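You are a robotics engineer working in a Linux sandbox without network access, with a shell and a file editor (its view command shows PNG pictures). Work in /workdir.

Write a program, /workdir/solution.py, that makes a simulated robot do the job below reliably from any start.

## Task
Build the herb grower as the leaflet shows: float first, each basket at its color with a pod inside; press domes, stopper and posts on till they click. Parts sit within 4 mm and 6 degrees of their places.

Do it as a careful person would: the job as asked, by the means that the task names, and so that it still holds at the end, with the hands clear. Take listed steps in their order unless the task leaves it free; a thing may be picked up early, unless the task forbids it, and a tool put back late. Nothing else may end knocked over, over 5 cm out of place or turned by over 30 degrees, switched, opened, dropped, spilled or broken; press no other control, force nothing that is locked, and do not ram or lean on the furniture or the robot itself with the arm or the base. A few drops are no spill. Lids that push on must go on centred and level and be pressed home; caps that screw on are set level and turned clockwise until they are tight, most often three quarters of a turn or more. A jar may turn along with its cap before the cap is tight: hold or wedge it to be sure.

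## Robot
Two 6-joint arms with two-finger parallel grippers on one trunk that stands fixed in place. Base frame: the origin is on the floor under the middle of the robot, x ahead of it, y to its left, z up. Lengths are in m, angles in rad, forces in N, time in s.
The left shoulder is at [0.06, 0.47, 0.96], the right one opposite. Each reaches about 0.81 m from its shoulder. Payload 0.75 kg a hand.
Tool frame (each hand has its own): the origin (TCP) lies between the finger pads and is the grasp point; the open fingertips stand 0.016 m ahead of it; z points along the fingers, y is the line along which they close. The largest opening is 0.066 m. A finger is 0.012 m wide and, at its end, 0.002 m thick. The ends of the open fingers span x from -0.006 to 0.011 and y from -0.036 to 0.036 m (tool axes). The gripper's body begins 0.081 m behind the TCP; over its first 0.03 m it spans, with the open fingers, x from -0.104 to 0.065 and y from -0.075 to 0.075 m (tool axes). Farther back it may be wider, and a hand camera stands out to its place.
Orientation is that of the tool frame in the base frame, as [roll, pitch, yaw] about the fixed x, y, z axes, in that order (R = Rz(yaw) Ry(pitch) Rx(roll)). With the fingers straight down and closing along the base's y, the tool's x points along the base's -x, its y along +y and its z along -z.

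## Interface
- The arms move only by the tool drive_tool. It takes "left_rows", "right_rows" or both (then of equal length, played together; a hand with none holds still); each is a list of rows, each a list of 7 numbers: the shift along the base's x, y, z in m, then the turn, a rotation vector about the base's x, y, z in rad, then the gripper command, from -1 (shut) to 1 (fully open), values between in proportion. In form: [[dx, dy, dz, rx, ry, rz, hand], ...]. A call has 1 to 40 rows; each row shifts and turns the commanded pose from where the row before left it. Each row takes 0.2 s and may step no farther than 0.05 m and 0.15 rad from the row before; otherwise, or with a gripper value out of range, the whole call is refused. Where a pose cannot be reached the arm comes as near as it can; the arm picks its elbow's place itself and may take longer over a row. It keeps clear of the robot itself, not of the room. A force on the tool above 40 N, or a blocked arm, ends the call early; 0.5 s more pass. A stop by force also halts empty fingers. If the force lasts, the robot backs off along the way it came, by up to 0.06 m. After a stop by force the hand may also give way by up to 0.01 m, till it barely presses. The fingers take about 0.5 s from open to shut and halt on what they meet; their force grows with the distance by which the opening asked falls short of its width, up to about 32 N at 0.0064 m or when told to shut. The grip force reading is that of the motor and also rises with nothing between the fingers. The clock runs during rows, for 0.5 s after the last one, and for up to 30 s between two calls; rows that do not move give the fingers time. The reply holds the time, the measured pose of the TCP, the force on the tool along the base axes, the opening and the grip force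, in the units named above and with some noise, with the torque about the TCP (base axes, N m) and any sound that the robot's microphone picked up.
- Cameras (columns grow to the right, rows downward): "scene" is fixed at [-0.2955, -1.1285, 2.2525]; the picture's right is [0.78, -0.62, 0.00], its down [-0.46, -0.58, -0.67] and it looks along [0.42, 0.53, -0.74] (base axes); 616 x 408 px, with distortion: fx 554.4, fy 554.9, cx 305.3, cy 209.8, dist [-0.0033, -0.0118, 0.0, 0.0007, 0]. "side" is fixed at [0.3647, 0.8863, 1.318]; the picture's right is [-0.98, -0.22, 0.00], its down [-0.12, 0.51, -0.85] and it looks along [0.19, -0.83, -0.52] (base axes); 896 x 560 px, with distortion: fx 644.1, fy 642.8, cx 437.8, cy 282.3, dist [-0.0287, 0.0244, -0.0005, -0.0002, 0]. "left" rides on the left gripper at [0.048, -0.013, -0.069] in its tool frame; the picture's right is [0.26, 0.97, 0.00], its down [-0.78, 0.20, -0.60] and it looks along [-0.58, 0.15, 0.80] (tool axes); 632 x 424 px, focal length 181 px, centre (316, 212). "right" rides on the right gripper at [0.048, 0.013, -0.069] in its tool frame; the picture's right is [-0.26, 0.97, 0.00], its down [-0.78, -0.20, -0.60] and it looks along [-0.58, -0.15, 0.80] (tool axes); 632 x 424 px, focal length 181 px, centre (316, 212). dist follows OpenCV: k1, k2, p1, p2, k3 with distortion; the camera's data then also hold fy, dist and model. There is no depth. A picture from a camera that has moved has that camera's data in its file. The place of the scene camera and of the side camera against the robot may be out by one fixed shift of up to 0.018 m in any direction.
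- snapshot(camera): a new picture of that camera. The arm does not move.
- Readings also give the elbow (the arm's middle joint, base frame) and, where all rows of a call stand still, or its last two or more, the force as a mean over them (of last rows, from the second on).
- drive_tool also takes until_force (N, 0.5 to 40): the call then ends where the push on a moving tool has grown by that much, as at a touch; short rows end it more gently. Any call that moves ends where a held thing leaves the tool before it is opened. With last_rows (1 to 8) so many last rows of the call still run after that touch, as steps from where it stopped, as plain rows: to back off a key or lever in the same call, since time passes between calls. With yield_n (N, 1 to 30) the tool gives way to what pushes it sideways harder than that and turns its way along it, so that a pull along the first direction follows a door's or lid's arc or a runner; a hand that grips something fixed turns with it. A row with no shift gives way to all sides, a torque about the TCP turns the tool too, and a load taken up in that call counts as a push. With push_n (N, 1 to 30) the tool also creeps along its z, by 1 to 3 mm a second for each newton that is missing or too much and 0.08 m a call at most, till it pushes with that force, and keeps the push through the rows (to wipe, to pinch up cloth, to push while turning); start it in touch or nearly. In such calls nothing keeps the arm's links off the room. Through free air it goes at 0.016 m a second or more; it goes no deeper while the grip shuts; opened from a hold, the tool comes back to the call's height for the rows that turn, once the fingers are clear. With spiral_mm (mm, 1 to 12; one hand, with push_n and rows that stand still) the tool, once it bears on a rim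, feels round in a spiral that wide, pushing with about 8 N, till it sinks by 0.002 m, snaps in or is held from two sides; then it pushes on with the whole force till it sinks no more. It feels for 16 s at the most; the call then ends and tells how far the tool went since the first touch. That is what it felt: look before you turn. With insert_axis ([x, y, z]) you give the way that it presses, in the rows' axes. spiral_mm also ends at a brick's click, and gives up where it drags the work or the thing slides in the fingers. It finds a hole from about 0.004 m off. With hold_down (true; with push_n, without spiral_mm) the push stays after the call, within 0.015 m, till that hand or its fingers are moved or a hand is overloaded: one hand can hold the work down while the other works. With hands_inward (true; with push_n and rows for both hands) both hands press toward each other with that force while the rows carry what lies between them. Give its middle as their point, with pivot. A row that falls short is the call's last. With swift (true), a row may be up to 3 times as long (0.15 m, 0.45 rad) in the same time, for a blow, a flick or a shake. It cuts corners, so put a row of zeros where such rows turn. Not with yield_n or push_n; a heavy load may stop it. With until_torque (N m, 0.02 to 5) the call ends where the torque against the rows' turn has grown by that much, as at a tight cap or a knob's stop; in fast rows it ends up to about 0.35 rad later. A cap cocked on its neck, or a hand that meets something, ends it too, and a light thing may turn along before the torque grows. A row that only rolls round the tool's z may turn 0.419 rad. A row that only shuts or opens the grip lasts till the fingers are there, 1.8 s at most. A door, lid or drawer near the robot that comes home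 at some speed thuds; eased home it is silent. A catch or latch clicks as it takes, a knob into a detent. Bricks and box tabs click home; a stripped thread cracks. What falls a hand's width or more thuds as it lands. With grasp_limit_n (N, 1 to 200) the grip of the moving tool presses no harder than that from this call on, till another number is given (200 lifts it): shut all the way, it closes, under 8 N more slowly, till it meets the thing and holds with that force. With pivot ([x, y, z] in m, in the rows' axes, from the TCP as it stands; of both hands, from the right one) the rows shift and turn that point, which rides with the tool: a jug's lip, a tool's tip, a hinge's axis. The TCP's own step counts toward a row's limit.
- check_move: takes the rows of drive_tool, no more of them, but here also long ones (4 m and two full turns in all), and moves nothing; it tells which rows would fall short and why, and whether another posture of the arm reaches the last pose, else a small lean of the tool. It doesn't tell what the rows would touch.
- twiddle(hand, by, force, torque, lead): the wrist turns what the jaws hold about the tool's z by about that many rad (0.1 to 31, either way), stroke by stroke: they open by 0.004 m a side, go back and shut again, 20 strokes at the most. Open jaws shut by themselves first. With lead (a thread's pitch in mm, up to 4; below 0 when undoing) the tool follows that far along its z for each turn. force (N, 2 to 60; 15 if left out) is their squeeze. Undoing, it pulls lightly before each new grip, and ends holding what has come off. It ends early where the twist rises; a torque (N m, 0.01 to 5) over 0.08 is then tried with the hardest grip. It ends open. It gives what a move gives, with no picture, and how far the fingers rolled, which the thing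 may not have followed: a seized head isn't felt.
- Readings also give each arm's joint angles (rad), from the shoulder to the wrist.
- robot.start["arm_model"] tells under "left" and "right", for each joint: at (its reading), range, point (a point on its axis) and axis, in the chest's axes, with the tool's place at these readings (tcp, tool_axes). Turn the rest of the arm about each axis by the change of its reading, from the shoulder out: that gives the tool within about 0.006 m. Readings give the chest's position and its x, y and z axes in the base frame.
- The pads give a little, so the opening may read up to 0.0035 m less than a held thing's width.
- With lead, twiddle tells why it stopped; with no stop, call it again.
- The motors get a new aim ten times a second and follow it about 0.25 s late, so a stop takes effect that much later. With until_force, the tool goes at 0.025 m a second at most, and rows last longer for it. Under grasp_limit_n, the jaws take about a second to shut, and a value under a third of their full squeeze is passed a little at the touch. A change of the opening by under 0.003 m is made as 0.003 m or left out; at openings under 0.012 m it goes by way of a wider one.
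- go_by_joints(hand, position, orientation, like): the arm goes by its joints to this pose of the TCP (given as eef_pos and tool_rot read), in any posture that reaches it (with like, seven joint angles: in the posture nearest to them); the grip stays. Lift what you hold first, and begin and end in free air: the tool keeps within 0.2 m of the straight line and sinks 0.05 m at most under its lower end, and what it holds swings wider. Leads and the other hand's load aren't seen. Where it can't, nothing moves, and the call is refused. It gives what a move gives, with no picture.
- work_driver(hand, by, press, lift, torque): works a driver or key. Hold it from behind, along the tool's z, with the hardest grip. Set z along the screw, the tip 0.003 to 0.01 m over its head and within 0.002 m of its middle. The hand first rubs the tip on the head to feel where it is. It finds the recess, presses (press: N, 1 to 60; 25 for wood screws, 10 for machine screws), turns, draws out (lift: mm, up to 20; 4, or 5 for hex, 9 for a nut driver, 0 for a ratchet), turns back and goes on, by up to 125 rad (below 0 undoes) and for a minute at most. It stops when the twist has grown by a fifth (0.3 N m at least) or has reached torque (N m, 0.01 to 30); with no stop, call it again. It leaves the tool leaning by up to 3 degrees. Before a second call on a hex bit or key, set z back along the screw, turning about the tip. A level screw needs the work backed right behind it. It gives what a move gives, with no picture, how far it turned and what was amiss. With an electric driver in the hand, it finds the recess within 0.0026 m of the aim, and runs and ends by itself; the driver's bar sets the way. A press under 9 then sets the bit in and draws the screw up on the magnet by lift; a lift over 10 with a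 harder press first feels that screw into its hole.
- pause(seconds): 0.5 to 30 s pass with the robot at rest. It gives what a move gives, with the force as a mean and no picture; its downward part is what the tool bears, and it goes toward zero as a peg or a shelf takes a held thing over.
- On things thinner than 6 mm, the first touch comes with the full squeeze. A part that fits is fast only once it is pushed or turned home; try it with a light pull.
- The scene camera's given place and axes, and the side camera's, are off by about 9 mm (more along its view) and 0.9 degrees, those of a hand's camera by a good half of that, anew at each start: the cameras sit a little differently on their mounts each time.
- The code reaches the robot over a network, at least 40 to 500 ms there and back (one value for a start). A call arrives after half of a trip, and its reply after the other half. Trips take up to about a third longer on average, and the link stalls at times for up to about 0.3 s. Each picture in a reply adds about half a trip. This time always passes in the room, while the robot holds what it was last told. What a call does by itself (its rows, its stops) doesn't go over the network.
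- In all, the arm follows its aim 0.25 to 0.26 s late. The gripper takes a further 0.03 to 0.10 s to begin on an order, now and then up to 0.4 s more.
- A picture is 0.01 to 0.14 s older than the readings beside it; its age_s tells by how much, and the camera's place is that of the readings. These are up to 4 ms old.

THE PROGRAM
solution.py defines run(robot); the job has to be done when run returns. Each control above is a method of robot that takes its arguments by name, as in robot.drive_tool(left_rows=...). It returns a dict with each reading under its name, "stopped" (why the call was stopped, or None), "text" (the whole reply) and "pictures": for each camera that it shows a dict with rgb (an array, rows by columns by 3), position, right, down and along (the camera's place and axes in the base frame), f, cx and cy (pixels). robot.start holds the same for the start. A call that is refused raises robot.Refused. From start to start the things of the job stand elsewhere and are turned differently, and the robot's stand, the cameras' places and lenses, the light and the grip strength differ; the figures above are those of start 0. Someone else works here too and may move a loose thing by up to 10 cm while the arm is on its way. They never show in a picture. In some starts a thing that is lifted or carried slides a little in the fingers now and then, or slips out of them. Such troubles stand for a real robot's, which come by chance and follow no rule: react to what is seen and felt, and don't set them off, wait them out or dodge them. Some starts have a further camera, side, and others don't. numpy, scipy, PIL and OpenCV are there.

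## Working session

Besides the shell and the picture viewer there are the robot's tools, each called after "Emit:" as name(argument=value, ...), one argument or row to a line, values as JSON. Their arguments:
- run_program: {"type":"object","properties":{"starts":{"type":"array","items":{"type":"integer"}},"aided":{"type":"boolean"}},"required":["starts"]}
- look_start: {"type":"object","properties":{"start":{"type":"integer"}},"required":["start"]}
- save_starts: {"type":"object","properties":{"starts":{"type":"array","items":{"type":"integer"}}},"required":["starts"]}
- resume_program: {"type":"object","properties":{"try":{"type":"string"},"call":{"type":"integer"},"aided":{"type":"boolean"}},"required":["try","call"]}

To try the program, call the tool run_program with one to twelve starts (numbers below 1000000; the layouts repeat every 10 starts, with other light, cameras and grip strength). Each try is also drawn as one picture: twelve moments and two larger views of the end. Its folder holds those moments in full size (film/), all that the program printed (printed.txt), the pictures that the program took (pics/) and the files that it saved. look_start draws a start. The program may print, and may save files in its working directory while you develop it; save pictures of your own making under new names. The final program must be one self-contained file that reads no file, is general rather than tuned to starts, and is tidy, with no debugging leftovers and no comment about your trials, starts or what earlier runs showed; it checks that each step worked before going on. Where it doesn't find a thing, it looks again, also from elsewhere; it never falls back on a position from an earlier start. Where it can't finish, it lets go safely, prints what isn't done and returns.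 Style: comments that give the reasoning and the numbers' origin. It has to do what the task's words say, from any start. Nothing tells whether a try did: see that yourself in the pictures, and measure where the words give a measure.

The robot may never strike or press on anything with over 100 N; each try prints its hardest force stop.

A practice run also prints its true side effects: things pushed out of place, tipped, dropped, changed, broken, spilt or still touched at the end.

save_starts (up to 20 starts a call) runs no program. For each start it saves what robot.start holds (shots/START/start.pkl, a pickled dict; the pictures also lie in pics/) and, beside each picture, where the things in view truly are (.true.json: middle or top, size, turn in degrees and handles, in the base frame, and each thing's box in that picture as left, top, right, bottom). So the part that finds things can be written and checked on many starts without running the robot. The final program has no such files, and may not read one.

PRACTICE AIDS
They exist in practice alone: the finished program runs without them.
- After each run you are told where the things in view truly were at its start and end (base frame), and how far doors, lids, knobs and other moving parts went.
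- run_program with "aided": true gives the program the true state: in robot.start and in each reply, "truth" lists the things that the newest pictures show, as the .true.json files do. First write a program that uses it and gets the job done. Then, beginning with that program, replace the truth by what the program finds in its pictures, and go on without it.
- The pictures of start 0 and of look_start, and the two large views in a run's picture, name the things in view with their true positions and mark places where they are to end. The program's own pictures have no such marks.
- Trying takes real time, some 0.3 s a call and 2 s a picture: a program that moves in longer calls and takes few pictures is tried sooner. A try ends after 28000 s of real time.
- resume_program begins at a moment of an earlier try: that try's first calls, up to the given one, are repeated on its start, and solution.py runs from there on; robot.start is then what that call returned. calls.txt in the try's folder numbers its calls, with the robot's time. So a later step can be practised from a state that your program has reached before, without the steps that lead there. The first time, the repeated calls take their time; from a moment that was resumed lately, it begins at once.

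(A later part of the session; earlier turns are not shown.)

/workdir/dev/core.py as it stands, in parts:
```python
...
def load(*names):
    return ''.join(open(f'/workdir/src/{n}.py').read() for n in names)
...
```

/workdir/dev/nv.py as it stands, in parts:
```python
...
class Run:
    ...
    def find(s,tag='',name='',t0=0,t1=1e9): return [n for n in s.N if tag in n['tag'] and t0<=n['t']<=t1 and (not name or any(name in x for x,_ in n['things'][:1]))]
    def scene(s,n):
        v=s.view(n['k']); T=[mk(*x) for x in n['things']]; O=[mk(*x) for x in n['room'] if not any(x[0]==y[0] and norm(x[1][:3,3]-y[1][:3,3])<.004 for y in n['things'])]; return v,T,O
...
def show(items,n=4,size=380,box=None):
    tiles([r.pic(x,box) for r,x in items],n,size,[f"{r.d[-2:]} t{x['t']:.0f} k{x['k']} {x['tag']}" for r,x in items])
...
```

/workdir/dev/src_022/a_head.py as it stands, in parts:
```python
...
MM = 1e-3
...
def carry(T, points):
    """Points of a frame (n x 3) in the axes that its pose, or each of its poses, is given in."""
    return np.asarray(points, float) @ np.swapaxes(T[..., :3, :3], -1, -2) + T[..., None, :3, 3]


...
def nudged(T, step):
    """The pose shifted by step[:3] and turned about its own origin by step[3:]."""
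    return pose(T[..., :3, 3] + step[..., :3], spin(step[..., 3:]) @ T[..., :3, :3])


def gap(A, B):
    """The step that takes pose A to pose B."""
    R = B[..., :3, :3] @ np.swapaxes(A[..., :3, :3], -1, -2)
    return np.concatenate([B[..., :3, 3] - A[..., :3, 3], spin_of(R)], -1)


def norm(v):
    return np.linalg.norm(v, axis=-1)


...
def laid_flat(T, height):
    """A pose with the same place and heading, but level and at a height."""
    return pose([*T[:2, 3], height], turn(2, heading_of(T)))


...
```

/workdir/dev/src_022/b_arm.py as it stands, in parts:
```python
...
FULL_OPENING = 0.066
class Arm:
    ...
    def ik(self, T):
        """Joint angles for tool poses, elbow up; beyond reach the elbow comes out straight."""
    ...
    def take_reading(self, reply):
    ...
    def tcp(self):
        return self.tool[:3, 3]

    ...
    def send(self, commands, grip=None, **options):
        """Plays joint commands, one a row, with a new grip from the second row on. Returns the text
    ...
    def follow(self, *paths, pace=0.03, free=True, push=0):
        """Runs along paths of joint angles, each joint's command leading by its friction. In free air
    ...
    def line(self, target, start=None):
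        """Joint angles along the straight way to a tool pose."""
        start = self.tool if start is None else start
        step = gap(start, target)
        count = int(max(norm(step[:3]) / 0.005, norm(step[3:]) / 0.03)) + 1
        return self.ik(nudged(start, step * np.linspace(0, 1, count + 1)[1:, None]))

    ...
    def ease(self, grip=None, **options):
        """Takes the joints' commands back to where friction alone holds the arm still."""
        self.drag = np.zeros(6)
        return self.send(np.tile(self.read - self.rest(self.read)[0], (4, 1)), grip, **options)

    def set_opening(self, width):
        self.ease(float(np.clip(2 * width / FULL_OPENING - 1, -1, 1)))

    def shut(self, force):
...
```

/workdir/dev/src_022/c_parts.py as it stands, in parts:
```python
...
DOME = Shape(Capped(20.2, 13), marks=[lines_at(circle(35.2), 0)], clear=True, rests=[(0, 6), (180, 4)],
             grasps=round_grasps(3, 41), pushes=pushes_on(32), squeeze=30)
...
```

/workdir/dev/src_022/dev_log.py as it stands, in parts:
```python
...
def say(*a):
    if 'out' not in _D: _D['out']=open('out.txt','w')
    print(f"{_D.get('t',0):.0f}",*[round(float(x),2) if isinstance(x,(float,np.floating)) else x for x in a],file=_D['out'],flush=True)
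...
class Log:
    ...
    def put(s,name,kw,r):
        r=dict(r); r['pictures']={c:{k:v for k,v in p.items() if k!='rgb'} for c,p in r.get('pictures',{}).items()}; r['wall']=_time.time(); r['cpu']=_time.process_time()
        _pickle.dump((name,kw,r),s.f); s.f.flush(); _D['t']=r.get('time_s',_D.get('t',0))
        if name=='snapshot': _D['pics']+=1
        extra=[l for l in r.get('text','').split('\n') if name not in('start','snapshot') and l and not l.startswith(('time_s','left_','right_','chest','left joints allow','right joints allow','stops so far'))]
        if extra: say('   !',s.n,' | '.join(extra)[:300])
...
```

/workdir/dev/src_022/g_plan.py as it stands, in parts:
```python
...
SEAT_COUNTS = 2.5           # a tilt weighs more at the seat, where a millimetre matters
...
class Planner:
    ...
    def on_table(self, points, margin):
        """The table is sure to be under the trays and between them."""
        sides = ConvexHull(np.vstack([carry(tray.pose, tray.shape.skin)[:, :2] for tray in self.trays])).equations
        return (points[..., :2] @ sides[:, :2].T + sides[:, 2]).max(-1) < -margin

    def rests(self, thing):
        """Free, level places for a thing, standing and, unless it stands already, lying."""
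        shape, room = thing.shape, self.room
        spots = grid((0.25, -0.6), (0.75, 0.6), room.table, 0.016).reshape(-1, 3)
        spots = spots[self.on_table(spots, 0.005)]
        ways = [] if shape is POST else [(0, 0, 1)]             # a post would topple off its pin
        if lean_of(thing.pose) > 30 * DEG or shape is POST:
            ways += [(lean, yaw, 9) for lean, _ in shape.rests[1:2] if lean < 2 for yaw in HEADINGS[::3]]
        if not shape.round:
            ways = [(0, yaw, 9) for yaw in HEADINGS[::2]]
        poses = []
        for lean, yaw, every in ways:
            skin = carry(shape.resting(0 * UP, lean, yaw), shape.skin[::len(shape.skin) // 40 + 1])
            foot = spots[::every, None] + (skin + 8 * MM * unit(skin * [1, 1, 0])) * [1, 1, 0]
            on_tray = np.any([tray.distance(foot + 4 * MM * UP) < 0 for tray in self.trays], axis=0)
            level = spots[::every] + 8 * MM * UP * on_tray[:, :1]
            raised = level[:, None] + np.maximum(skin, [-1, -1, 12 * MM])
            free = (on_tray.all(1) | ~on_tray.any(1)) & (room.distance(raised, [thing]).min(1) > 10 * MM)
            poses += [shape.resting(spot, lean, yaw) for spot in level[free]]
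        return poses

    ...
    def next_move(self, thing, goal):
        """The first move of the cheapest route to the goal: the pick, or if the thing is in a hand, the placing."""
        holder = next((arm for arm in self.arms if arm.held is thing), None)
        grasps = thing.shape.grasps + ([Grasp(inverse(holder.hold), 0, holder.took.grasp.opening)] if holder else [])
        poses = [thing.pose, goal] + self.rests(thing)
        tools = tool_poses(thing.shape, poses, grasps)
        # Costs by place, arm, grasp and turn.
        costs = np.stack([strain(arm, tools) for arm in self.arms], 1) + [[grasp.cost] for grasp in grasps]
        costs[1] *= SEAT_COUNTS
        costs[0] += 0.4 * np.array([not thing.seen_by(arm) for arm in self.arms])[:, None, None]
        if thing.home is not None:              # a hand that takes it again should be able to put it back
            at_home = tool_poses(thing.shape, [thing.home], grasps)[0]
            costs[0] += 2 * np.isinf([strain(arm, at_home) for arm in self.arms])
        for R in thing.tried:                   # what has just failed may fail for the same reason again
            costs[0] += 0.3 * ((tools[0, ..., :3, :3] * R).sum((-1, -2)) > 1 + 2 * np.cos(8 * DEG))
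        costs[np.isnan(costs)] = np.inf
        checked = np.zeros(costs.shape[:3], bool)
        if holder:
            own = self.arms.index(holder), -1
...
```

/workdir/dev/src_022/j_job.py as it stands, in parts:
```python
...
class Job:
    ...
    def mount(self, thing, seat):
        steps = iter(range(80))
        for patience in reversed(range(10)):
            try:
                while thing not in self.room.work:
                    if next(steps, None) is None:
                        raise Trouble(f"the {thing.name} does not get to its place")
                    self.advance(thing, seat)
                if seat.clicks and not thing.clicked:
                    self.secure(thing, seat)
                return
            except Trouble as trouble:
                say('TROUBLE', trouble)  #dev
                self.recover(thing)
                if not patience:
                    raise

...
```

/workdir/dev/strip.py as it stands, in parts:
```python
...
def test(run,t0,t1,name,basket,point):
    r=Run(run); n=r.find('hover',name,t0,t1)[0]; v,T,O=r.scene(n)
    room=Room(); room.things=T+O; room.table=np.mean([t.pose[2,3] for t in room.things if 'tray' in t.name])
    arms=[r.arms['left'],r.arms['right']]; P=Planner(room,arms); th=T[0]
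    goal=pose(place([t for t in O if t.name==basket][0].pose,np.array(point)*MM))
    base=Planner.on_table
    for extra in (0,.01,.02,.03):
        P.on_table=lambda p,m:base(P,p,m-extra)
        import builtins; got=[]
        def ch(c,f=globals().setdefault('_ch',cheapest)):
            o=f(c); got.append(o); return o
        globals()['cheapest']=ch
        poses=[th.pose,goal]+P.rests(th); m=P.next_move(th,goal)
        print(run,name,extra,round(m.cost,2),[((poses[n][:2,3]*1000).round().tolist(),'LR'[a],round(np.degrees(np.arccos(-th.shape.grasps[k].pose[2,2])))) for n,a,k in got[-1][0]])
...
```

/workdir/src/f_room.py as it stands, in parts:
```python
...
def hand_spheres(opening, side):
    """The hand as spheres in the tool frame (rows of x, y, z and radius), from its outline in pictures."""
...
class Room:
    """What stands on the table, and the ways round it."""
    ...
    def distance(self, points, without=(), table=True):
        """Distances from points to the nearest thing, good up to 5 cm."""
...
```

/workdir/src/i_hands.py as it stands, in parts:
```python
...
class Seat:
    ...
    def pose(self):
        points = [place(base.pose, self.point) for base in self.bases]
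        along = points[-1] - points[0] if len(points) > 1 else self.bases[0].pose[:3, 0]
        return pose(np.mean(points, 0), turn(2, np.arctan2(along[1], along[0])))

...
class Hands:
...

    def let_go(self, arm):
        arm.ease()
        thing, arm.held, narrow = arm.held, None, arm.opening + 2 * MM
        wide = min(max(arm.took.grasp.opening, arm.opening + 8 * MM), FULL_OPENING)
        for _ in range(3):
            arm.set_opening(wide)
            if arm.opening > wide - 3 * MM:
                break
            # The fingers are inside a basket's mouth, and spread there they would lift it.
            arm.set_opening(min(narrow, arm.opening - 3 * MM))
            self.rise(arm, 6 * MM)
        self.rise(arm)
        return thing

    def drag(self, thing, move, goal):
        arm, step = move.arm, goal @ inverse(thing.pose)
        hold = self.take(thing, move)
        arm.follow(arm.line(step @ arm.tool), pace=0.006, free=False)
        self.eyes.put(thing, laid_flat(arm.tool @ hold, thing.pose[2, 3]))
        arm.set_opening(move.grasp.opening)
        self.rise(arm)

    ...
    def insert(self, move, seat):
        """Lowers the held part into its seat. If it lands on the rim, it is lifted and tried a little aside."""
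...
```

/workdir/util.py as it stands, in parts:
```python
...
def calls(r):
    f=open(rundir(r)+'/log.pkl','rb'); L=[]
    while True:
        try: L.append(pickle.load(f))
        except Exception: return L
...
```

```bash
cd /workdir/dev && sed -i "s/\[((poses\[n\].*$/[((poses[n][:2,3]*1000).round().tolist(),'LR'[a]) for n,a,k in got[-1][0] if n<len(poses)])/" strip.py && sed -i "s/arms=\[r.arms\['left'\],r.arms\['right'\]\];/arms=[r.arms['left'],r.arms['right']]; [setattr(a,'held',None) for a in arms];/" strip.py && timeout 550 python strip.py 2>&1 | tail -25 | cut -c1-220; cd ..;  awk '$1>=800 && $1<=1110' runs/023_start412/out.txt | grep -v '!' | grep -vE 'inspect|hover|held|confirm|lower' | cut -c1-120 | head -60
```

```text
Traceback (most recent call last):
  File "/workdir/dev/strip.py", line 16, in <module>
    test('023_start401',1330,1340,'dome','green basket',(0,0,COLLAR))
    ~~~~^^^^^^^^^^^^^^^^^^^^^^^^^^^^^^^^^^^^^^^^^^^^^^^^^^^^^^^^^^^^^
  File "/workdir/dev/strip.py", line 15, in test
    print(run,name,extra,round(m.cost,2),[((poses[n][:2,3]*1000).round().tolist(),'LR'[a]) for n,a,k in got[-1][0] if n<len(poses)])
                                                                                                        ~~~^^^^
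IndexError: list index out of range
811 down [ -0.9  -1.4  -4.5   8.2  -2.5 -16.9] tilt 30.0
814 down [-1.1  0.7 -4.7  4.4  4.2 -1.3] tilt 30.0
816 down [-2.5  1.  -3.6 13.1  8.  -7.4] tilt 30.0
819 down [ -1.4   0.8  -5.5  17.9  -5.7 -23.6] tilt 30.0
822 down [ -1.7  -0.1  -4.9   2.8  -0.9 -11.5] tilt 30.0
825 down [-1.6 -0.1 -4.  11.7  7.9 -6.6] tilt 30.0
828 down [-1.2  0.7 -3.9  9.7  6.8 -4.8] tilt 30.0
831 down [-1.7  0.6 -4.1  8.1  6.2 -1.8] tilt 30.0
833 down [-1.1 -0.5 -3.5  6.5 -1.3 -7.6] tilt 30.0
838 TROUBLE the fingers did not close well on the pod
848 locate pod 0.92 0.41 lean 1.22 [568.8  -5.6 764. ] [-0.   0.1 -0.5]
848 pick pod left 5.02
863 down [-0.7  1.4 -5.  15.6  4.1 -2.6] tilt 30.0
866 down [-1.4  1.3 -4.6 16.7 10.3 -2.3] tilt 30.0
868 down [-1.7  0.4 -4.8  6.6  7.1  0.4] tilt 30.0
871 down [-2.3  0.8 -4.2 13.   7.6 -7.2] tilt 30.0
874 down [-2.7  1.6 -9.4  5.8  2.  -1.1] tilt 30.0
878 TROUBLE the fingers did not close well on the pod
887 locate pod 0.92 0.43 lean 1.21 [568.8  -5.6 764.1] [ 0.1 -0.2  0. ]
887 pick pod right 7.5
902 locate pod 0.93 0.59 lean 2.24 [569.   -6.1 763.7] [ 0.2 -0.4 -0.3]
902 pick pod right 7.05
919 down [ 1.8  1.   2.2  8.8 -9.1 -3.9] tilt 30.0
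921 down [ 0.4  0.2 -0.9  7.7 -2.1 -9. ] tilt 30.0
924 shut pod 23.7 24.5 8.1 [  0.4  -0.1  -4.1   9.3  -3.8 -13. ]
926 in hand pod 0 0.82 0.57 first 0.82 0.57 [ 0.3 -0.1  0. ] [-0.1  0.  -0. ] w 23.7
926 picked pod askew False False -0.8 0.82
926 place pod right False 5.91
929 in hand pod 0 0.81 0.5 first 0.81 0.5 [ 0.3 -0.1  0. ] [-0.1  0.   0. ] w 23.7
935 set down [ 0.9  2.3 -0.9 10.3 -3.8 -1.8] [570.  -8. 740.]
940   [105] set down
940 pick pod left 4.49
955 locate pod 0.94 0.51 lean 1.76 [570.5  -6.1 764.5] [-0.6 -0.1  1.1]
955 pick pod left 3.94
966 down [-0.4  1.3 -2.2 12.8  7.6 -1.1] tilt 30.0
969 down [-0.   0.1 -2.6  4.6  2.8 -1.2] tilt 30.0
972 down [-0.1 -0.5 -2.2  1.7 -2.3 -5. ] tilt 30.0
974 down [-2.6  0.9 -0.8 20.3  9.8 -9.4] tilt 30.0
977 down [-0.9 -0.7 -1.9  3.1 -3.  -3.4] tilt 30.0
979 shut pod 23.7 24.5 7.7 [-1.5 -1.1 -3.3 -1.2 -1.5 -3.6]
982 in hand pod 0 0.8 0.46 first 0.8 0.46 [0.1 0.  0. ] [-0.1 -0.   0.1] w 23.7
982 picked pod askew False False -0.8 0.8
982 place pod left True 2.2
998 in hand pod 0 0.83 0.53 first 0.83 0.53 [ 0.1 -0.   0.1] [ 0.  -0.   0.1] w 23.7
998   [110] line up
1001 above (0, 0) [ 0.7  0.1 35.2 -2.5 -1.3 -1.8] tilt 29.9
1005 short 0.4 [-0.4 -0.5  0.4 -2.3 -2.5  1.9]
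1017   [112] measure
1017   [112] measure
1017 seated? pod [ 0.3  0.4 -0.2] 2.01 [ 0.9 -0.1]
1017 ===== pod in the purple basket
1032 locate pod 0.86 0.62 lean 2.36 [ 587.3 -326.4  772.4] [ 0.3 -1.4 -0.7]
1032 pick pod right 3.91
1043 down [ 0.3 -0.6 -0.   4.7 -2.2  1.3] tilt 35.0
1046 shut pod 23.5 24.5 7.5 [ 0.1 -0.7 -0.3  4.7 -2.2  1.2]
1048 in hand pod 0 0.9 0.69 first 0.9 0.69 [-0.2 -0.1 -0.4] [ 0.1  0.1 -0. ] w 23.5
1048 picked pod askew False False -1.0 0.9
1048 place pod right True 3.14
1056 in hand pod 0 0.85 0.73 first 0.85 0.73 [-0.1 -0.1 -0.2] [ 0.1 -0.1 -0.1] w 23.5
1056   [117] line up
```

```bash
cd /workdir/dev && sed -i "s/globals()\['cheapest'\]=ch/import nv; nv.cheapest=ch/" strip.py && timeout 550 python strip.py 2>&1 | tail -25 | cut -c1-200; cd ..; python - <<'EOF'
import sys; sys.path.insert(0,'/workdir'); import util, numpy as np
L=util.calls('/workdir/runs/023_start412'); last=None
for nm,kw,rep in L:
    t=rep.get('time_s')
    for x in rep.get('truth') or []:
        if 'pod' in x['name'] and np.linalg.norm(np.subtract(x['centre'][:2],[.627,-.31]))<.03 and t and t<1110:
            v=(tuple(np.round(np.array(x['centre'])*1000).astype(int).tolist()),x['tilt'])
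            if v!=last: print(t,nm,v,np.round(rep['right_eef_pos'],3))
            last=v
EOF
```

```text
023_start401 dome 0 8.88 [([460.0, -210.0], 'R'), ([426.0, -88.0], 'R'), ([426.0, -88.0], 'L'), ([506.0, 392.0], 'L'), ([506.0, 392.0], 'L'), ([499.0, 188.0], 'L')]
023_start401 dome 0.01 5.74 [([460.0, -210.0], 'R'), ([410.0, -88.0], 'R'), ([410.0, -88.0], 'L'), ([506.0, 392.0], 'L'), ([506.0, 392.0], 'L'), ([499.0, 188.0], 'L')]
023_start401 dome 0.02 3.87 [([460.0, -210.0], 'R'), ([394.0, -56.0], 'R'), ([394.0, -56.0], 'L'), ([499.0, 188.0], 'L')]
023_start401 dome 0.03 3.87 [([460.0, -210.0], 'R'), ([394.0, -56.0], 'R'), ([394.0, -56.0], 'L'), ([499.0, 188.0], 'L')]
023_start401 pod 0 3.68 [([498.0, -291.0], 'R'), ([426.0, -88.0], 'R'), ([426.0, -88.0], 'L'), ([497.0, 187.0], 'L')]
023_start401 pod 0.01 3.2 [([498.0, -291.0], 'R'), ([410.0, -88.0], 'R'), ([410.0, -88.0], 'L'), ([497.0, 187.0], 'L')]
023_start401 pod 0.02 2.99 [([498.0, -291.0], 'R'), ([394.0, 56.0], 'R'), ([394.0, 56.0], 'L'), ([497.0, 187.0], 'L')]
023_start401 pod 0.03 2.99 [([498.0, -291.0], 'R'), ([394.0, 56.0], 'R'), ([394.0, 56.0], 'L'), ([497.0, 187.0], 'L')]
023_start412 dome 0 7.65 [([505.0, -280.0], 'R'), ([505.0, 129.0], 'R')]
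023_start412 dome 0.01 7.65 [([505.0, -280.0], 'R'), ([505.0, 129.0], 'R')]
023_start412 dome 0.02 7.65 [([505.0, -280.0], 'R'), ([505.0, 129.0], 'R')]
023_start412 dome 0.03 7.65 [([505.0, -280.0], 'R'), ([505.0, 129.0], 'R')]
023_start412 pod 0 7.07 [([539.0, -357.0], 'R'), ([570.0, -8.0], 'R'), ([570.0, -8.0], 'L'), ([506.0, 130.0], 'L')]
023_start412 pod 0.01 7.07 [([539.0, -357.0], 'R'), ([570.0, -8.0], 'R'), ([570.0, -8.0], 'L'), ([506.0, 130.0], 'L')]
023_start412 pod 0.02 7.07 [([539.0, -357.0], 'R'), ([570.0, -8.0], 'R'), ([570.0, -8.0], 'L'), ([506.0, 130.0], 'L')]
023_start412 pod 0.03 7.07 [([539.0, -357.0], 'R'), ([570.0, -8.0], 'R'), ([570.0, -8.0], 'L'), ([506.0, 130.0], 'L')]
023_start411 dome 0 2.57 [([460.0, -210.0], 'R'), ([426.0, -24.0], 'R'), ([426.0, -24.0], 'L'), ([375.0, 105.0], 'L')]
023_start411 dome 0.01 2.47 [([460.0, -210.0], 'R'), ([410.0, 8.0], 'R'), ([410.0, 8.0], 'L'), ([375.0, 105.0], 'L')]
023_start411 dome 0.02 2.44 [([460.0, -210.0], 'R'), ([394.0, 8.0], 'R'), ([394.0, 8.0], 'L'), ([375.0, 105.0], 'L')]
023_start411 dome 0.03 2.44 [([460.0, -210.0], 'R'), ([394.0, 8.0], 'R'), ([394.0, 8.0], 'L'), ([375.0, 105.0], 'L')]
1.2 drive_tool ((627, -319, 771), 0) [ 0.267 -0.769  1.093]
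1086.9 drive_tool ((623, -297, 759), 85) [ 0.635 -0.374  0.87 ]
```

```bash
cd /workdir; python - <<'EOF'
import sys; sys.path.insert(0,'/workdir'); import util, numpy as np
L=util.calls('/workdir/runs/023_start412'); 
for nm,kw,rep in L:
    t=rep.get('time_s') or 0
    if 1025<t<1090:
        p=[(np.round(np.array(x['centre'])*1000).astype(int).tolist(),x['tilt']) for x in rep.get('truth') or [] if 'pod' in x['name'] and np.linalg.norm(np.subtract(x['centre'][:2],[.61,-.31]))<.045]
        print(t,nm,p,np.round(np.array(rep['right_eef_pos'])*1000),rep['right_grip_width'],rep['text'][-40:] if 'heard' in rep['text'] else '')
EOF
awk '$1>=1056 && $1<=1200' runs/023_start412/out.txt | grep -v '!' | grep -vE 'inspect|hover|held|lower' | cut -c1-120 | head -30
```

```text
1026.0 drive_tool [([583, -327, 771], 0), ([627, -319, 771], 0)] [ 592. -328.  889.] 0.0357 
1032.4 drive_tool [([583, -327, 771], 0), ([627, -319, 771], 0)] [ 564. -271.  882.] 0.0357 
1035.7 drive_tool [([583, -327, 771], 0), ([627, -319, 771], 0)] [ 584. -322.  858.] 0.0357 
1038.0 drive_tool [([583, -327, 771], 0), ([627, -319, 771], 0)] [ 584. -321.  821.] 0.0357 
1039.1 drive_tool [([583, -327, 771], 0), ([627, -319, 771], 0)] [ 584. -320.  820.] 0.0357 
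1040.2 drive_tool [([583, -327, 771], 0), ([627, -319, 771], 0)] [ 585. -320.  824.] 0.0357 
1041.8 drive_tool [([583, -327, 771], 0), ([627, -319, 771], 0)] [ 585. -320.  803.] 0.0357 
1043.2 drive_tool [([583, -327, 771], 0), ([627, -319, 771], 0)] [ 585. -320.  803.] 0.0357 
1045.5 drive_tool [([583, -327, 772], 0), ([627, -319, 771], 0)] [ 585. -319.  804.] 0.0235 
1047.8 drive_tool [([584, -327, 826], 1), ([627, -319, 771], 0)] [ 585. -319.  858.] 0.0235 
1056.1 drive_tool [([627, -319, 771], 0)] [482.  79. 899.] 0.0235 
1058.0 drive_tool [([627, -319, 771], 0)] [482.  75. 881.] 0.0235 
1059.0 drive_tool [([627, -319, 771], 0)] [482.  76. 882.] 0.0235 
1060.1 drive_tool [([627, -319, 771], 0)] [482.  75. 882.] 0.0235 
1061.2 drive_tool [([627, -319, 771], 0)] [483.  76. 886.] 0.0235 
1062.9 drive_tool [([627, -319, 771], 0)] [481.  76. 872.] 0.0235 
1065.0 drive_tool [([627, -319, 771], 0)] [481.  75. 849.] 0.0235 
1066.4 drive_tool [([627, -319, 771], 0)] [481.  75. 849.] 0.0235 
1068.1 drive_tool [([627, -319, 771], 0)] [481.  76. 849.] 0.0357 
1070.4 drive_tool [([627, -319, 771], 0)] [482.  76. 907.] 0.0357 
1072.7 drive_tool [([627, -319, 771], 0)] [472.  54. 912.] 0.0357 
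1076.1 drive_tool [([627, -319, 771], 0)] [429.  75. 908.] 0.0357 
1080.3 drive_tool [([627, -319, 771], 0)] [ 607. -297.  890.] 0.0357 
1086.9 drive_tool [([623, -297, 759], 85)] [ 635. -374.  870.] 0.0357 
1056 in hand pod 0 0.85 0.73 first 0.85 0.73 [-0.1 -0.1 -0.2] [ 0.1 -0.1 -0.1] w 23.5
1056 confirm deck 0.94 1 [ 0.  -1.2  0.4] [-0.2  0.1  0.1]
1056 confirm purple basket 0.92 0.81 [-0.3  0.5 -0. ] [-0.   0.  -1.1]
1056   [117] line up
1061 above (0, 0) [ 0.8  0.3 37.  -2.7 -3.   1.4] tilt 35.08
1065 short -0.48 [-0.3 -0.7 -0.5 -4.9  2.7  3.6]
1076 confirm deck 0.82 1 [-0.6  1.  -0. ] [-0.1 -0.  -0.2]
1076 confirm pod 0.89 0.31 [0.3 0.4 0.5] [-0.  -0.6  0. ]
1076   [119] measure
1076   [119] measure
1076 seated? pod [ 0.7 -0.5  0.6] 0.64 [-0.1  0.3]
1076 ===== pod in the yellow basket
1087 locate pod 0.68 0.56 lean 1.24 [ 632.1 -319.2  769.7] [ 0.8 -1.9 -3.1]
1087 confirm dome 0.61 1 [-0.6 -0.3  0.5] [ 0.   0.  -0.5]
1087 confirm dome 0.62 1 [-0.4  0.9  0.9] [ 0.   0.  -0.2]
1087 confirm dome 0.65 1 [-1.7  0.1  1. ] [0.  0.  0.6]
1087 pick pod right 2.77
1093 confirm pod 0.48 0.27 [0.7 0.6 0. ] [0.  0.  0.1]
1093 TROUBLE the pod is not where it was
1104 locate pod 0.86 0.78 lean 82.88 [ 627.  -294.6  759.2] [ -5.1  24.6 -10.5]
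1104 confirm dome 0.65 1 [-0.2  0.1  0.1] [ 0.   0.  -0.4]
1104 confirm dome 0.63 1 [ 0.2 -0.3 -0.2] [ 0.  0. -0.]
1104 confirm dome 0.61 1 [-0.3  0.4  0.4] [0.  0.  0.2]
1104 pick pod right 6.49
1113 confirm pod 0.92 0.76 [ 0.1 -0.2 -0.2] [4.  1.3 0.9]
1120 down [ 1.3  0.3 -0.8  3.2 -6.2  1.7] tilt 18.05
1123 shut pod 23.7 24.5 8.2 [ 0.6  0.5 -1.6  3.9 -1.3 -1.4]
1125 in hand pod 0 0.84 0.71 first 0.84 0.71 [-0.1 -0.5 -0.5] [0.3 0.2 1. ] w 23.7
1125 picked pod askew False False -0.8 0.84
1125 place pod right False 5.43
```

```bash
cd /workdir/dev; cat > swing.py <<'EOF'
from nv import *
r=Run('023_start412'); n=r.find('inspect','pod',1080,1090)[0]; v,T,O=r.scene(n); arm=r.arms['right']
room=Room(); room.things=T+O; room.table=.74
prev=None
for nm,kw,rep in r.L:
    t=rep.get('time_s') or 0
    if nm=='drive_tool' and 1080<t<1088:
        arm.take_reading(prev); Tl=arm.tool; rows=np.array(kw['right_rows']); print(t,len(rows),rep['text'][:0],rep['stopped'])
        for row in rows:
            Tl=nudged(Tl,row[:6]); S=hand_spheres(arm.opening,-1); P=carry(Tl,S[:,:3]); d=T[0].distance(P,.2)-S[:,3]
            q=arm.ik(Tl)
            if t>1081: print((Tl[:3,3]*1000).round(),q.round(2).tolist(),round(d.min()*1000),(S[d.argmin()]*1000).round())
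        arm.take_reading(rep); print('end',arm.tcp*1000,arm.q.round(2).tolist())
    if nm=='drive_tool': prev=rep
show([(r,x) for x in r.find('inspect','pod',1080,1090)],2,690)
EOF
python swing.py | cut -c1-140
```

```text
1080.3 15  None
end [ 608.4 -296.9  887.8] [0.48, 0.86, 0.87, -0.53, 1.41, 1.61]
1086.9 28  None
[ 608. -298.  886.] [0.48, 0.87, 0.87, -0.52, 1.42, 1.59] 64 [-1. 19. 15.  1.]
[ 609. -298.  871.] [0.47, 0.91, 0.84, -0.51, 1.43, 1.55] 53 [-1. 19. 15.  1.]
[ 608. -301.  867.] [0.46, 0.91, 0.83, -0.48, 1.43, 1.47] 49 [-1. 19. 15.  1.]
[ 607. -306.  860.] [0.43, 0.93, 0.82, -0.42, 1.45, 1.31] 42 [-1. 19. 15.  1.]
[ 606. -311.  853.] [0.41, 0.94, 0.8, -0.37, 1.46, 1.16] 36 [-1. 19. 15.  1.]
[ 605. -315.  847.] [0.39, 0.95, 0.79, -0.32, 1.47, 1.01] 32 [-1. 19. 15.  1.]
[ 604. -318.  841.] [0.36, 0.96, 0.78, -0.27, 1.48, 0.85] 28 [-1. 19. 15.  1.]
[ 604. -322.  836.] [0.34, 0.97, 0.77, -0.21, 1.48, 0.7] 26 [-1. 19. 15.  1.]
[ 604. -325.  832.] [0.32, 0.98, 0.76, -0.16, 1.49, 0.55] 24 [-1. 19. 15.  1.]
[ 603. -327.  829.] [0.29, 0.98, 0.76, -0.11, 1.49, 0.4] 23 [-1. 19. 15.  1.]
[ 604. -330.  826.] [0.27, 0.99, 0.76, -0.06, 1.49, 0.24] 23 [-1. 19. 15.  1.]
[ 604. -332.  824.] [0.25, 0.99, 0.76, -0.0, 1.48, 0.09] 24 [-1. 19. 15.  1.]
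[ 605. -335.  823.] [0.22, 0.99, 0.76, 0.05, 1.48, -0.06] 25 [-1. 19. 15.  1.]
[ 606. -337.  823.] [0.2, 0.99, 0.77, 0.11, 1.47, -0.21] 26 [-1. 19. 15.  1.]
[ 608. -339.  823.] [0.18, 0.99, 0.78, 0.16, 1.46, -0.37] 25 [ -1. -19.  15.   1.]
[ 610. -342.  824.] [0.15, 0.98, 0.78, 0.22, 1.45, -0.52] 25 [ -1. -19.  15.   1.]
[ 612. -344.  825.] [0.13, 0.98, 0.79, 0.28, 1.44, -0.68] 25 [ -1. -19.  15.   1.]
[ 615. -347.  828.] [0.1, 0.98, 0.8, 0.33, 1.43, -0.83] 26 [ -1. -19.  15.   1.]
[ 618. -350.  830.] [0.08, 0.98, 0.81, 0.39, 1.42, -0.99] 28 [ -1. -19.  15.   1.]
[ 621. -354.  834.] [0.05, 0.97, 0.82, 0.45, 1.41, -1.15] 30 [ -1. -19.  15.   1.]
[ 624. -358.  838.] [0.03, 0.97, 0.83, 0.52, 1.4, -1.3] 34 [ -1. -19.  15.   1.]
[ 628. -362.  842.] [-0.0, 0.97, 0.84, 0.58, 1.4, -1.46] 38 [  2. -19.  15.   1.]
[ 631. -367.  847.] [-0.03, 0.97, 0.85, 0.64, 1.39, -1.62] 44 [  2. -19.  15.   1.]
[ 634. -371.  851.] [-0.05, 0.97, 0.86, 0.69, 1.39, -1.73] 47 [ 6. 19. 15.  1.]
[ 635. -373.  853.] [-0.05, 0.97, 0.86, 0.71, 1.39, -1.78] 48 [ 6. 19. 15.  1.]
[ 636. -373.  854.] [-0.06, 0.97, 0.86, 0.72, 1.39, -1.81] 49 [ 6. 19. 15.  1.]
[ 636. -374.  854.] [-0.06, 0.97, 0.86, 0.72, 1.39, -1.81] 49 [ 6. 19. 15.  1.]
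[ 636. -374.  854.] [-0.06, 0.97, 0.86, 0.72, 1.39, -1.81] 49 [ 6. 19. 15.  1.]
end [ 640.7 -375.5  877.5] [-0.08, 1.02, 0.72, 0.78, 1.51, -1.75]
```

View /workdir/v/a.png

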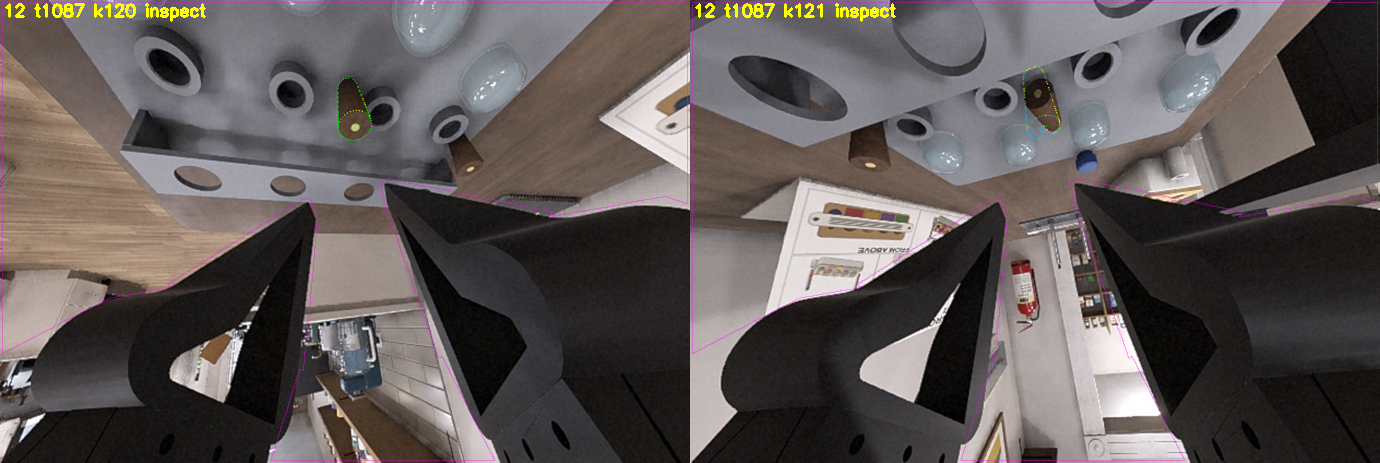

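```bash
cd /workdir; cat > dev/moved.py <<'EOF'
# things that moved while no hand was at them
import sys,glob; sys.path.insert(0,'/workdir'); import util, numpy as np
for d in sorted(sum([glob.glob(f'/workdir/runs/{n}_start*') for n in sys.argv[1:]],[])):
    try: L=util.calls(d)
    except Exception: continue
    prev=None
    for nm,kw,rep in L:
        if not rep.get('truth') or 'time_s' not in rep or 'left_eef_pos' not in rep: continue
        if prev is not None:
            for x in rep['truth']:
                same=[y for y in prev['truth'] if y['name']==x['name']]
                if not same or len(same)!=sum(y['name']==x['name'] for y in rep['truth']): continue
                y=min(same,key=lambda y:np.linalg.norm(np.subtract(y['centre'],x['centre']))); m=np.subtract(x['centre'],y['centre'])
                near=min(np.linalg.norm(np.subtract(r[h+'_eef_pos'],t['centre'])) for h in('left','right') for r,t in((prev,y),(rep,x)))
                if np.linalg.norm(m)>.008 and np.linalg.norm(m)<.12 and near>(.17 if x['name'].split()[-1] in('trough','deck','bar') else .062) and y['centre'][2]<.795:
                    h='left' if 'left_rows' in kw else 'right'
                    print(d[14:],round(rep['time_s']),x['name'],np.round(np.array(y['centre'])*1000),np.round(m*1000),y['tilt'],x['tilt'],h[0],len(kw.get(h+'_rows',[])),np.round(np.array(prev[h+'_eef_pos'])*1000),np.round(np.array(rep[h+'_eef_pos'])*1000))
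        prev=rep
EOF
timeout 570 python dev/moved.py 019 020 021 022 023 2>&1 | cut -c1-170 | head -60
```

```text
019_start340 619 green seed basket [ 665. -387.  769.] [-100.  -19.  -11.] 0 77 r 17 [ 632. -398.  889.] [ 658. -448.  879.]
019_start341 950 yellow seed basket [425.   8. 769.] [ 12. -86. -11.] 0 77 l 6 [426.  12. 856.] [424.  14. 826.]
019_start344 184 yellow seed basket [ 780. -282.  757.] [ -1. -51.   0.] 77 77 r 28 [ 768. -239.  824.] [ 746. -309.  821.]
019_start345 1007 humidity dome [ 536. -115.  764.] [-44. -22.   0.] 0 0 l 7 [425.  -4. 849.] [424.   0. 811.]
019_start346 1401 humidity dome [485. -67. 764.] [-63.  33.   0.] 0 0 r 33 [426. -39. 874.] [480. -61. 825.]
019_start354 195 yellow seed basket [ 780. -282.  757.] [  1. -49.   0.] 77 77 r 28 [ 767. -239.  823.] [ 746. -309.  822.]
020_start350 1282 peat pod [425.  -7. 763.] [ 71. -35. -12.] 0 85 l 16 [396. -12. 879.] [425.   1. 844.]
020_start352 443 peat pod [ 535. -359.  772.] [15. 25. -1.] 2 0 r 6 [ 578. -400.  869.] [ 577. -398.  841.]
020_start355 756 green seed basket [427.  10. 769.] [-33.  44.   0.] 0 0 l 24 [438.  44. 891.] [370.  -9. 874.]
020_start356 340 purple seed basket [400. -27. 777.] [ 51. -20. -11.] 0 77 l 21 [407.   1. 903.] [328. -41. 882.]
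020_start356 340 humidity dome [561. -66. 764.] [-34. -22.   0.] 0 0 l 21 [407.   1. 903.] [328. -41. 882.]
020_start357 1293 humidity dome [349. -73. 762.] [66. 19.  2.] 20 0 r 7 [ 507. -130.  853.] [ 506. -130.  818.]
020_start358 571 red seed basket [363.  57. 769.] [  0.  79. -11.] 0 77 l 14 [414.  95. 878.] [312.  19. 876.]
020_start362 880 peat pod [ 627. -319.  771.] [-11. -14. -12.] 0 85 r 35 [ 594. -270.  882.] [ 618. -315.  852.]
020_start363 1676 humidity dome [ 502. -119.  764.] [-75. -13.   0.] 0 0 r 35 [452. -78. 873.] [ 493. -117.  821.]
020_start364 218 yellow seed basket [ 780. -282.  757.] [  1. -49.   0.] 77 77 r 28 [ 765. -240.  822.] [ 745. -310.  820.]
020_start364 270 stoneware trough [538. 169. 773.] [ 72. -10.   0.] 0 0 l 6 [419.  67. 877.] [419.  67. 845.]
021_start384 189 yellow seed basket [ 780. -281.  757.] [  1. -52.   0.] 77 77 r 28 [ 766. -239.  827.] [ 746. -310.  823.]
021_start389 1234 peat pod [408. -37. 763.] [ 96.  10. -12.] 0 85 l 19 [356. -26. 852.] [411. -25. 841.]
021_start394 192 yellow seed basket [ 780. -282.  757.] [  3. -51.   0.] 77 77 r 28 [ 766. -241.  824.] [ 747. -312.  823.]
021_start394 1113 peat pod [ 585. -188.  771.] [-22.  22. -12.] 0 85 r 18 [ 592. -214.  882.] [ 579. -184.  853.]
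021_start396 1516 humidity dome [404. -25. 764.] [-15. -74.   0.] 0 0 l 24 [344.   7. 869.] [400. -29. 826.]
022_start401 1321 purple seed basket [602. 216. 758.] [-24.  -5.  -1.] 77 77 l 4 [422. -73. 789.] [422. -73. 790.]
022_start404 192 yellow seed basket [ 780. -281.  757.] [  2. -49.   0.] 77 77 r 28 [ 763. -239.  821.] [ 743. -310.  820.]
022_start406 828 peat pod [183.  26.  73.] [-23.  33. -17.] 159 85 r 8 [388. -16. 806.] [388. -15. 863.]
023_start411 1123 peat pod [ 496. -291.  771.] [-10.  19. -12.] 0 85 r 7 [ 490. -293.  854.] [ 490. -293.  820.]
023_start412 1087 peat pod [ 627. -319.  771.] [ -4.  22. -12.] 0 85 r 28 [ 607. -297.  890.] [ 635. -374.  870.]
023_start414 185 yellow seed basket [ 780. -282.  757.] [  1. -51.   0.] 77 77 r 28 [ 765. -241.  821.] [ 746. -311.  820.]
023_start415 1251 peat pod [426.  58. 763.] [ 77. -41. -12.] 0 85 l 27 [436.  54. 886.] [380.  29. 864.]
023_start417 159 stoneware trough [502. 202. 773.] [-57.  62.   0.] 0 0 l 13 [520. 211. 956.] [499.  58. 864.]
023_start428 494 red seed basket [362.  57. 769.] [ 13.  89. -11.] 0 77 l 15 [421.  82. 878.] [304.  35. 876.]
```

```bash
cd /workdir; awk '$1>=770 && $1<=900' runs/022_start406/out.txt | grep -vE 'inspect|hover|held' | cut -c1-130 | head -40; python - <<'EOF'
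import sys; sys.path.insert(0,'/workdir'); import util, numpy as np
L=util.calls('/workdir/runs/022_start406'); 
for nm,kw,rep in L:
    t=rep.get('time_s') or 0
    if 805<t<835:
        p=[(np.round(np.array(x['centre'])*1000).astype(int).tolist(),x['tilt']) for x in rep.get('truth') or [] if 'pod' in x['name'] and x['centre'][1]>-.1]
        print(t,p,np.round(np.array(rep['right_eef_pos'])*1000),rep['right_grip_width'],rep['text'][-40:] if 'heard' in rep['text'] else '')
EOF
```

```text
771 confirm deck 0.95 1 [ 1.1 -0.6  0.3] [-0.1 -0.1 -0.3]
771 confirm yellow basket 0.87 0.71 [ 1.5 -0.3  0.7] [ 0.5  0.3 -0.2]
771   [89] measure
771   [89] measure
771 seated? yellow basket [0.4 0.4 0.4] 0.58 [-0.1 -0.4]
771 ===== pod in the green basket
787 locate pod 0.93 0.61 lean 0.99 [ 376.  -144.6  770.6] [-0.7  0.3 -0.6]
787 confirm pod 0.87 0.65 [-0.7  0.3 -0.5] [ 0.   0.  -0.4]
787 confirm dome 0.45 1 [-1.6  0.1  1. ] [ 0.   0.  -0.2]
787 pick pod right 1.82
796 confirm pod 0.85 0.62 [ 0.2  0.2 -0. ] [ 0.   0.  -0.3]
803 down [ 0.2 -0.6 -0.9 -4.2  6.7 -1.9] tilt 0.0
805 shut pod 23.5 24.5 7.9 [-0.9 -0.7 -0.8 -4.2 11.1  0.7]
808 in hand pod 0 0.82 0.74 first 0.82 0.74 [-0.6 -0.1 -0.5] [-2.1  0.2  0.1] w 23.5
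808 picked pod askew False False -1.0 0.82
808 place pod right False 1.82
818 in hand pod 0 0.74 0.77 first 0.74 0.77 [-0.1 -0.1 -0.2] [-2.2 -0.1  0. ] w 23.5
822 lower 3.0 3.45 [0.2 0.5 3.5 1.  1.  1.3] [1.4, 3.9, 4.0]
823 lower -2.5 0.62 [ 0.7  0.9  0.6  3.4 -0.7 -0.5] [1.3, 2.0, 8.4]
823 set down [ 0.7  0.9  0.6  3.4 -0.7 -0.5] [378. -24. 746.]
826    ! 385 heard: thud
828 confirm pod 0.12 0.0 [-0.2 -1.9  0. ] [0.  0.  0.1]
828   [95] set down
837   weak pod 0.39 0.06 [326.7  -7.9 746.8]
837   weak pod 0.29 0.04 [328.4 -12.5 745.5]
837   weak pod 0.26 0.04 [345.8 -23.9 766.8]
837   weak pod 0.26 0.03 [346.6 -31.2 757.6]
837   weak pod 0.25 0.04 [345.2 -34.5 765.9]
837   weak pod 0.2 0.04 [330.9 -10.7 752. ]
837   weak pod 0.17 0.0 [379.1 -22.7 773.2]
850   weak pod 0.57 0.0 [ 489.8 -129.1  755.5]
850   weak pod 0.55 0.0 [ 504.4 -130.4  751.8]
850   weak pod 0.41 0.0 [ 496.8 -132.2  754. ]
850   weak pod 0.41 0.0 [ 496.8 -132.2  754. ]
850   weak pod 0.23 0.0 [ 514.8 -147.   754. ]
850   weak pod 0.1 0.0 [381.3 -23.3 767.4]
805.4 [] [ 380. -141.  799.] 0.0235 
807.5 [] [ 382. -140.  855.] 0.0235 
813.3 [([391, -71, 834], 2)] [391. -65. 861.] 0.0235 
818.3 [([385, -26, 800], 0)] [384. -21. 827.] 0.0235 
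819.9 [([386, -25, 794], 0)] [386. -19. 820.] 0.0235 
821.7 [([386, -25, 774], 0)] [386. -19. 801.] 0.0235 
822.8 [([386, -25, 772], 1)] [386. -19. 798.] 0.0235 
824.2 [([387, -23, 777], 1)] [387. -17. 804.] 0.0235 
825.8 [([183, 26, 73], 159)] [388. -16. 806.] 0.0355  1.0, 0.0], [0.0, 0.0, 1.0]]
heard: thud
827.9 [([160, 59, 56], 85)] [388. -15. 863.] 0.0355 
830.7 [([160, 59, 56], 85)] [353. -23. 885.] 0.0355 
```

```bash
cd /workdir; cat > dev/sd.py <<'EOF'
# set-downs: height of the tool at the last lowering, after ease, after opening; and the thing afterwards
import sys,glob,re,pickle; sys.path.insert(0,'/workdir'); import util, numpy as np
R=[]
for d in sorted(sum([glob.glob(f'/workdir/runs/{n}_start*') for n in sys.argv[1:]],[])):
    try: L=[(kw,rep) for nm,kw,rep in util.calls(d) if nm=='drive_tool']
    except Exception: continue
    name=None
    for l in open(d+'/out.txt',errors='ignore'):
        m=re.match(r'\d+ (?:place|picked) (\w+(?: basket)?)',l)
        if m: name=m[1]
        m=re.match(r'(\d+) set down \[([^\]]*)\] \[([^\]]*)\]',l)
        if not m: continue
        t=int(m[1]); k=min(range(len(L)),key=lambda k:abs(L[k][1]['time_s']-t))
        if k+4>=len(L): continue
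        h='left' if 'left_rows' in L[k][0] else 'right'
        P=np.array([L[k+j][1][h+'_eef_pos'] for j in range(3)])*1000
        key={'pod':'pod','dome':'dome'}.get(name,name.split()[0]); tr=[]
        for j in range(4):
            c=[x for x in L[k+j][1].get('truth') or [] if key in x['name']]
            c=min(c,key=lambda x:np.linalg.norm(np.subtract(x['centre'],P[0]/1000))) if c else None
            tr.append(c)
        R.append(dict(run=d[14:],t=t,name=name.split()[-1],arm=h,P=P,tr=tr,gap=[float(x) for x in m[2].split()],q=L[k][1][h+'_joint angles'],F=L[k][1][h+'_wrist_force']))
pickle.dump(R,open('/tmp/sd.pkl','wb'))
EOF
timeout 570 python dev/sd.py 017 018 019 020 021 022 023; python - <<'EOF'
import pickle,numpy as np
R=pickle.load(open('/tmp/sd.pkl','rb'))
for n in ('pod','basket','dome','float','stopper'):
    S=[r for r in R if r['name']==n]
    if not S: continue
    up=np.array([[r['P'][1,2]-r['P'][0,2],r['P'][2,2]-r['P'][0,2],np.linalg.norm(r['P'][2,:2]-r['P'][0,:2])] for r in S])
    print(n,len(S),'ease rise pct',np.percentile(up[:,0],[50,75,90,97,100]).round(1),'after open',np.percentile(up[:,1],[10,50,75,90,97,100]).round(1),'lateral',np.percentile(up[:,2],[50,90,100]).round(1))
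    for r,u in zip(S,up):
        a,b=r['tr'][0],r['tr'][3]
        if a and b and np.linalg.norm(np.subtract(a['centre'],r['P'][0]/1000))<.06 and (abs(a['tilt']-b['tilt'])>30 or np.linalg.norm(np.subtract(a['centre'],b['centre']))>.012): print('   ',r['run'],r['t'],r['arm'],u.round(1),a['tilt'],b['tilt'],(np.subtract(b['centre'],a['centre'])*1000).round(),(np.array(a['centre'])*1000).round())
EOF
```

```text
pod 261 ease rise pct [0.1 0.5 1.8 3.9 6.3] after open [-0.4  0.4  1.1  2.9  5.7  8.2] lateral [0.6 1.8 4.9]
    022_start406 823 right [5.3 7.7 3.4] 1 0 [ 100. -109.   -1.] [386. -25. 772.]
basket 332 ease rise pct [0.1 0.5 1.6 2.7 6.4] after open [-0.2  0.3  0.9  2.7  5.  14.7] lateral [0.6 1.5 6.2]
    017_start309 758 right [0.1 0.4 0.3] 89 77 [  1. -13.  -3.] [408. -76. 761.]
    019_start349 759 right [0.2 0.4 0.1] 77 77 [ -4. -13.   0.] [412. -81. 758.]
    020_start352 918 right [2.6 4.9 2.3] 77 77 [13.  2.  1.] [582. -88. 757.]
    023_start412 655 right [4.5 4.7 2.3] 77 77 [23.  8.  1.] [ 520. -120.  757.]
dome 258 ease rise pct [0.2 0.4 1.1 2.2 5.7] after open [ 0.   0.3  0.8  1.7  3.8 10.2] lateral [0.6 1.5 4.2]
float 64 ease rise pct [0.1 0.3 1.2 3.3 4. ] after open [-0.1  0.3  0.6  2.   5.4 10.9] lateral [0.4 1.8 3.7]
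stopper 34 ease rise pct [0.2 0.3 0.4 2.8 3.5] after open [0.1 0.3 0.5 1.  2.9 7.5] lateral [0.4 0.9 4.5]
```

```bash
cd /workdir && cp -r src dev/src_023 && grep -n "set_opening" src/*.py && python - <<'EOF'
import sys
sys.path.insert(0,'dev'); from ed import *
sub('b_arm','''    def set_opening(self, width):
        self.ease(float(np.clip(2 * width / FULL_OPENING - 1, -1, 1)))
''','''    def set_opening(self, width):
        self.send(np.tile(self.command, (4, 1)), float(np.clip(2 * width / FULL_OPENING - 1, -1, 1)))
''')
sub('i_hands','''    def let_go(self, arm):
        arm.ease()
''','''    def let_go(self, arm):
        """The hand may rise by millimetres as it eases. It then goes down again, since a dropped pod topples."""
        low = arm.tool
        arm.ease()
        if arm.tcp[2] > low[2, 3] + 2 * MM:
            say('rose', gap(low, arm.tool) * 1000)  #dev
            arm.follow(arm.line(low), pace=0.004, free=False)
            say('down again', gap(low, arm.tool) * 1000)  #dev
''')
sub('i_hands','''        self.eyes.put(thing, laid_flat(arm.tool @ hold, thing.pose[2, 3]))
        arm.set_opening''','''        self.eyes.put(thing, laid_flat(arm.tool @ hold, thing.pose[2, 3]))
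        arm.ease()
        arm.set_opening''')
sub('g_plan','''        """The table is sure to be under the trays and between them."""''','''        """The table is sure to be under the trays and between them; its edge is some 5 cm beyond."""''')
sub('g_plan','''        spots = spots[self.on_table(spots, 0.005)]
''','''        spots = spots[self.on_table(spots, -0.015 if shape is DOME else 0.005)]         # a dome cannot topple
''')
sub('g_plan','''        costs[1] *= SEAT_COUNTS
''','''        costs[1] *= SEAT_COUNTS
        costs[2:][~self.on_table(np.array(poses)[2:, :3, 3], 0)] += 0.4         # near the edge only for want of room
''')
sub('j_job','''        for patience in reversed(range(10)):
            try:
                while thing not in''','''        for patience in reversed(range(14)):
            try:
                while thing not in''')
EOF
./build.sh; awk 'length>120' src/[a-j]_*.py | grep -v '#dev' | wc -l; sed -n '/def resting/,/^$/p' src/c_shape.py; grep -n "def ease" -A4 src/b_arm.py; grep -n "\.ease(" src/*.py
```

```text
src/b_arm.py:249:    def set_opening(self, width):
src/i_hands.py:112:                arm.set_opening(grasp.opening)
src/i_hands.py:114:        arm.set_opening(grasp.opening)
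src/i_hands.py:158:            arm.set_opening(wide)
src/i_hands.py:162:            arm.set_opening(min(narrow, arm.opening - 3 * MM))
src/i_hands.py:172:        arm.set_opening(move.grasp.opening)
2675 solution.py
0
    def resting(self, spot, lean=0.0, yaw=0.0):
        """Its pose with its middle over a spot of a level surface, leaning toward the yaw."""
        R = turn(2, yaw) @ turn(1, lean)
        lowest = (self.lines[:, :3] @ turn(1, lean)[2]).min() if lean else 0
        return pose(spot - R @ self.middle * [1, 1, 0] - lowest * UP, R)

244:    def ease(self, grip=None, **options):
245-        """Takes the joints' commands back to where friction alone holds the arm still."""
246-        self.drag = np.zeros(6)
247-        return self.send(np.tile(self.read - self.rest(self.read)[0], (4, 1)), grip, **options)
248-
src/b_arm.py:253:        self.ease(-1.0, grasp_limit_n=force)
src/i_hands.py:90:            stop = stop or arm.ease()
src/i_hands.py:156:        arm.ease()
src/i_hands.py:178:        arm.ease()
src/i_hands.py:392:        arm.ease()
src/j_job.py:117:                arm.ease()
```

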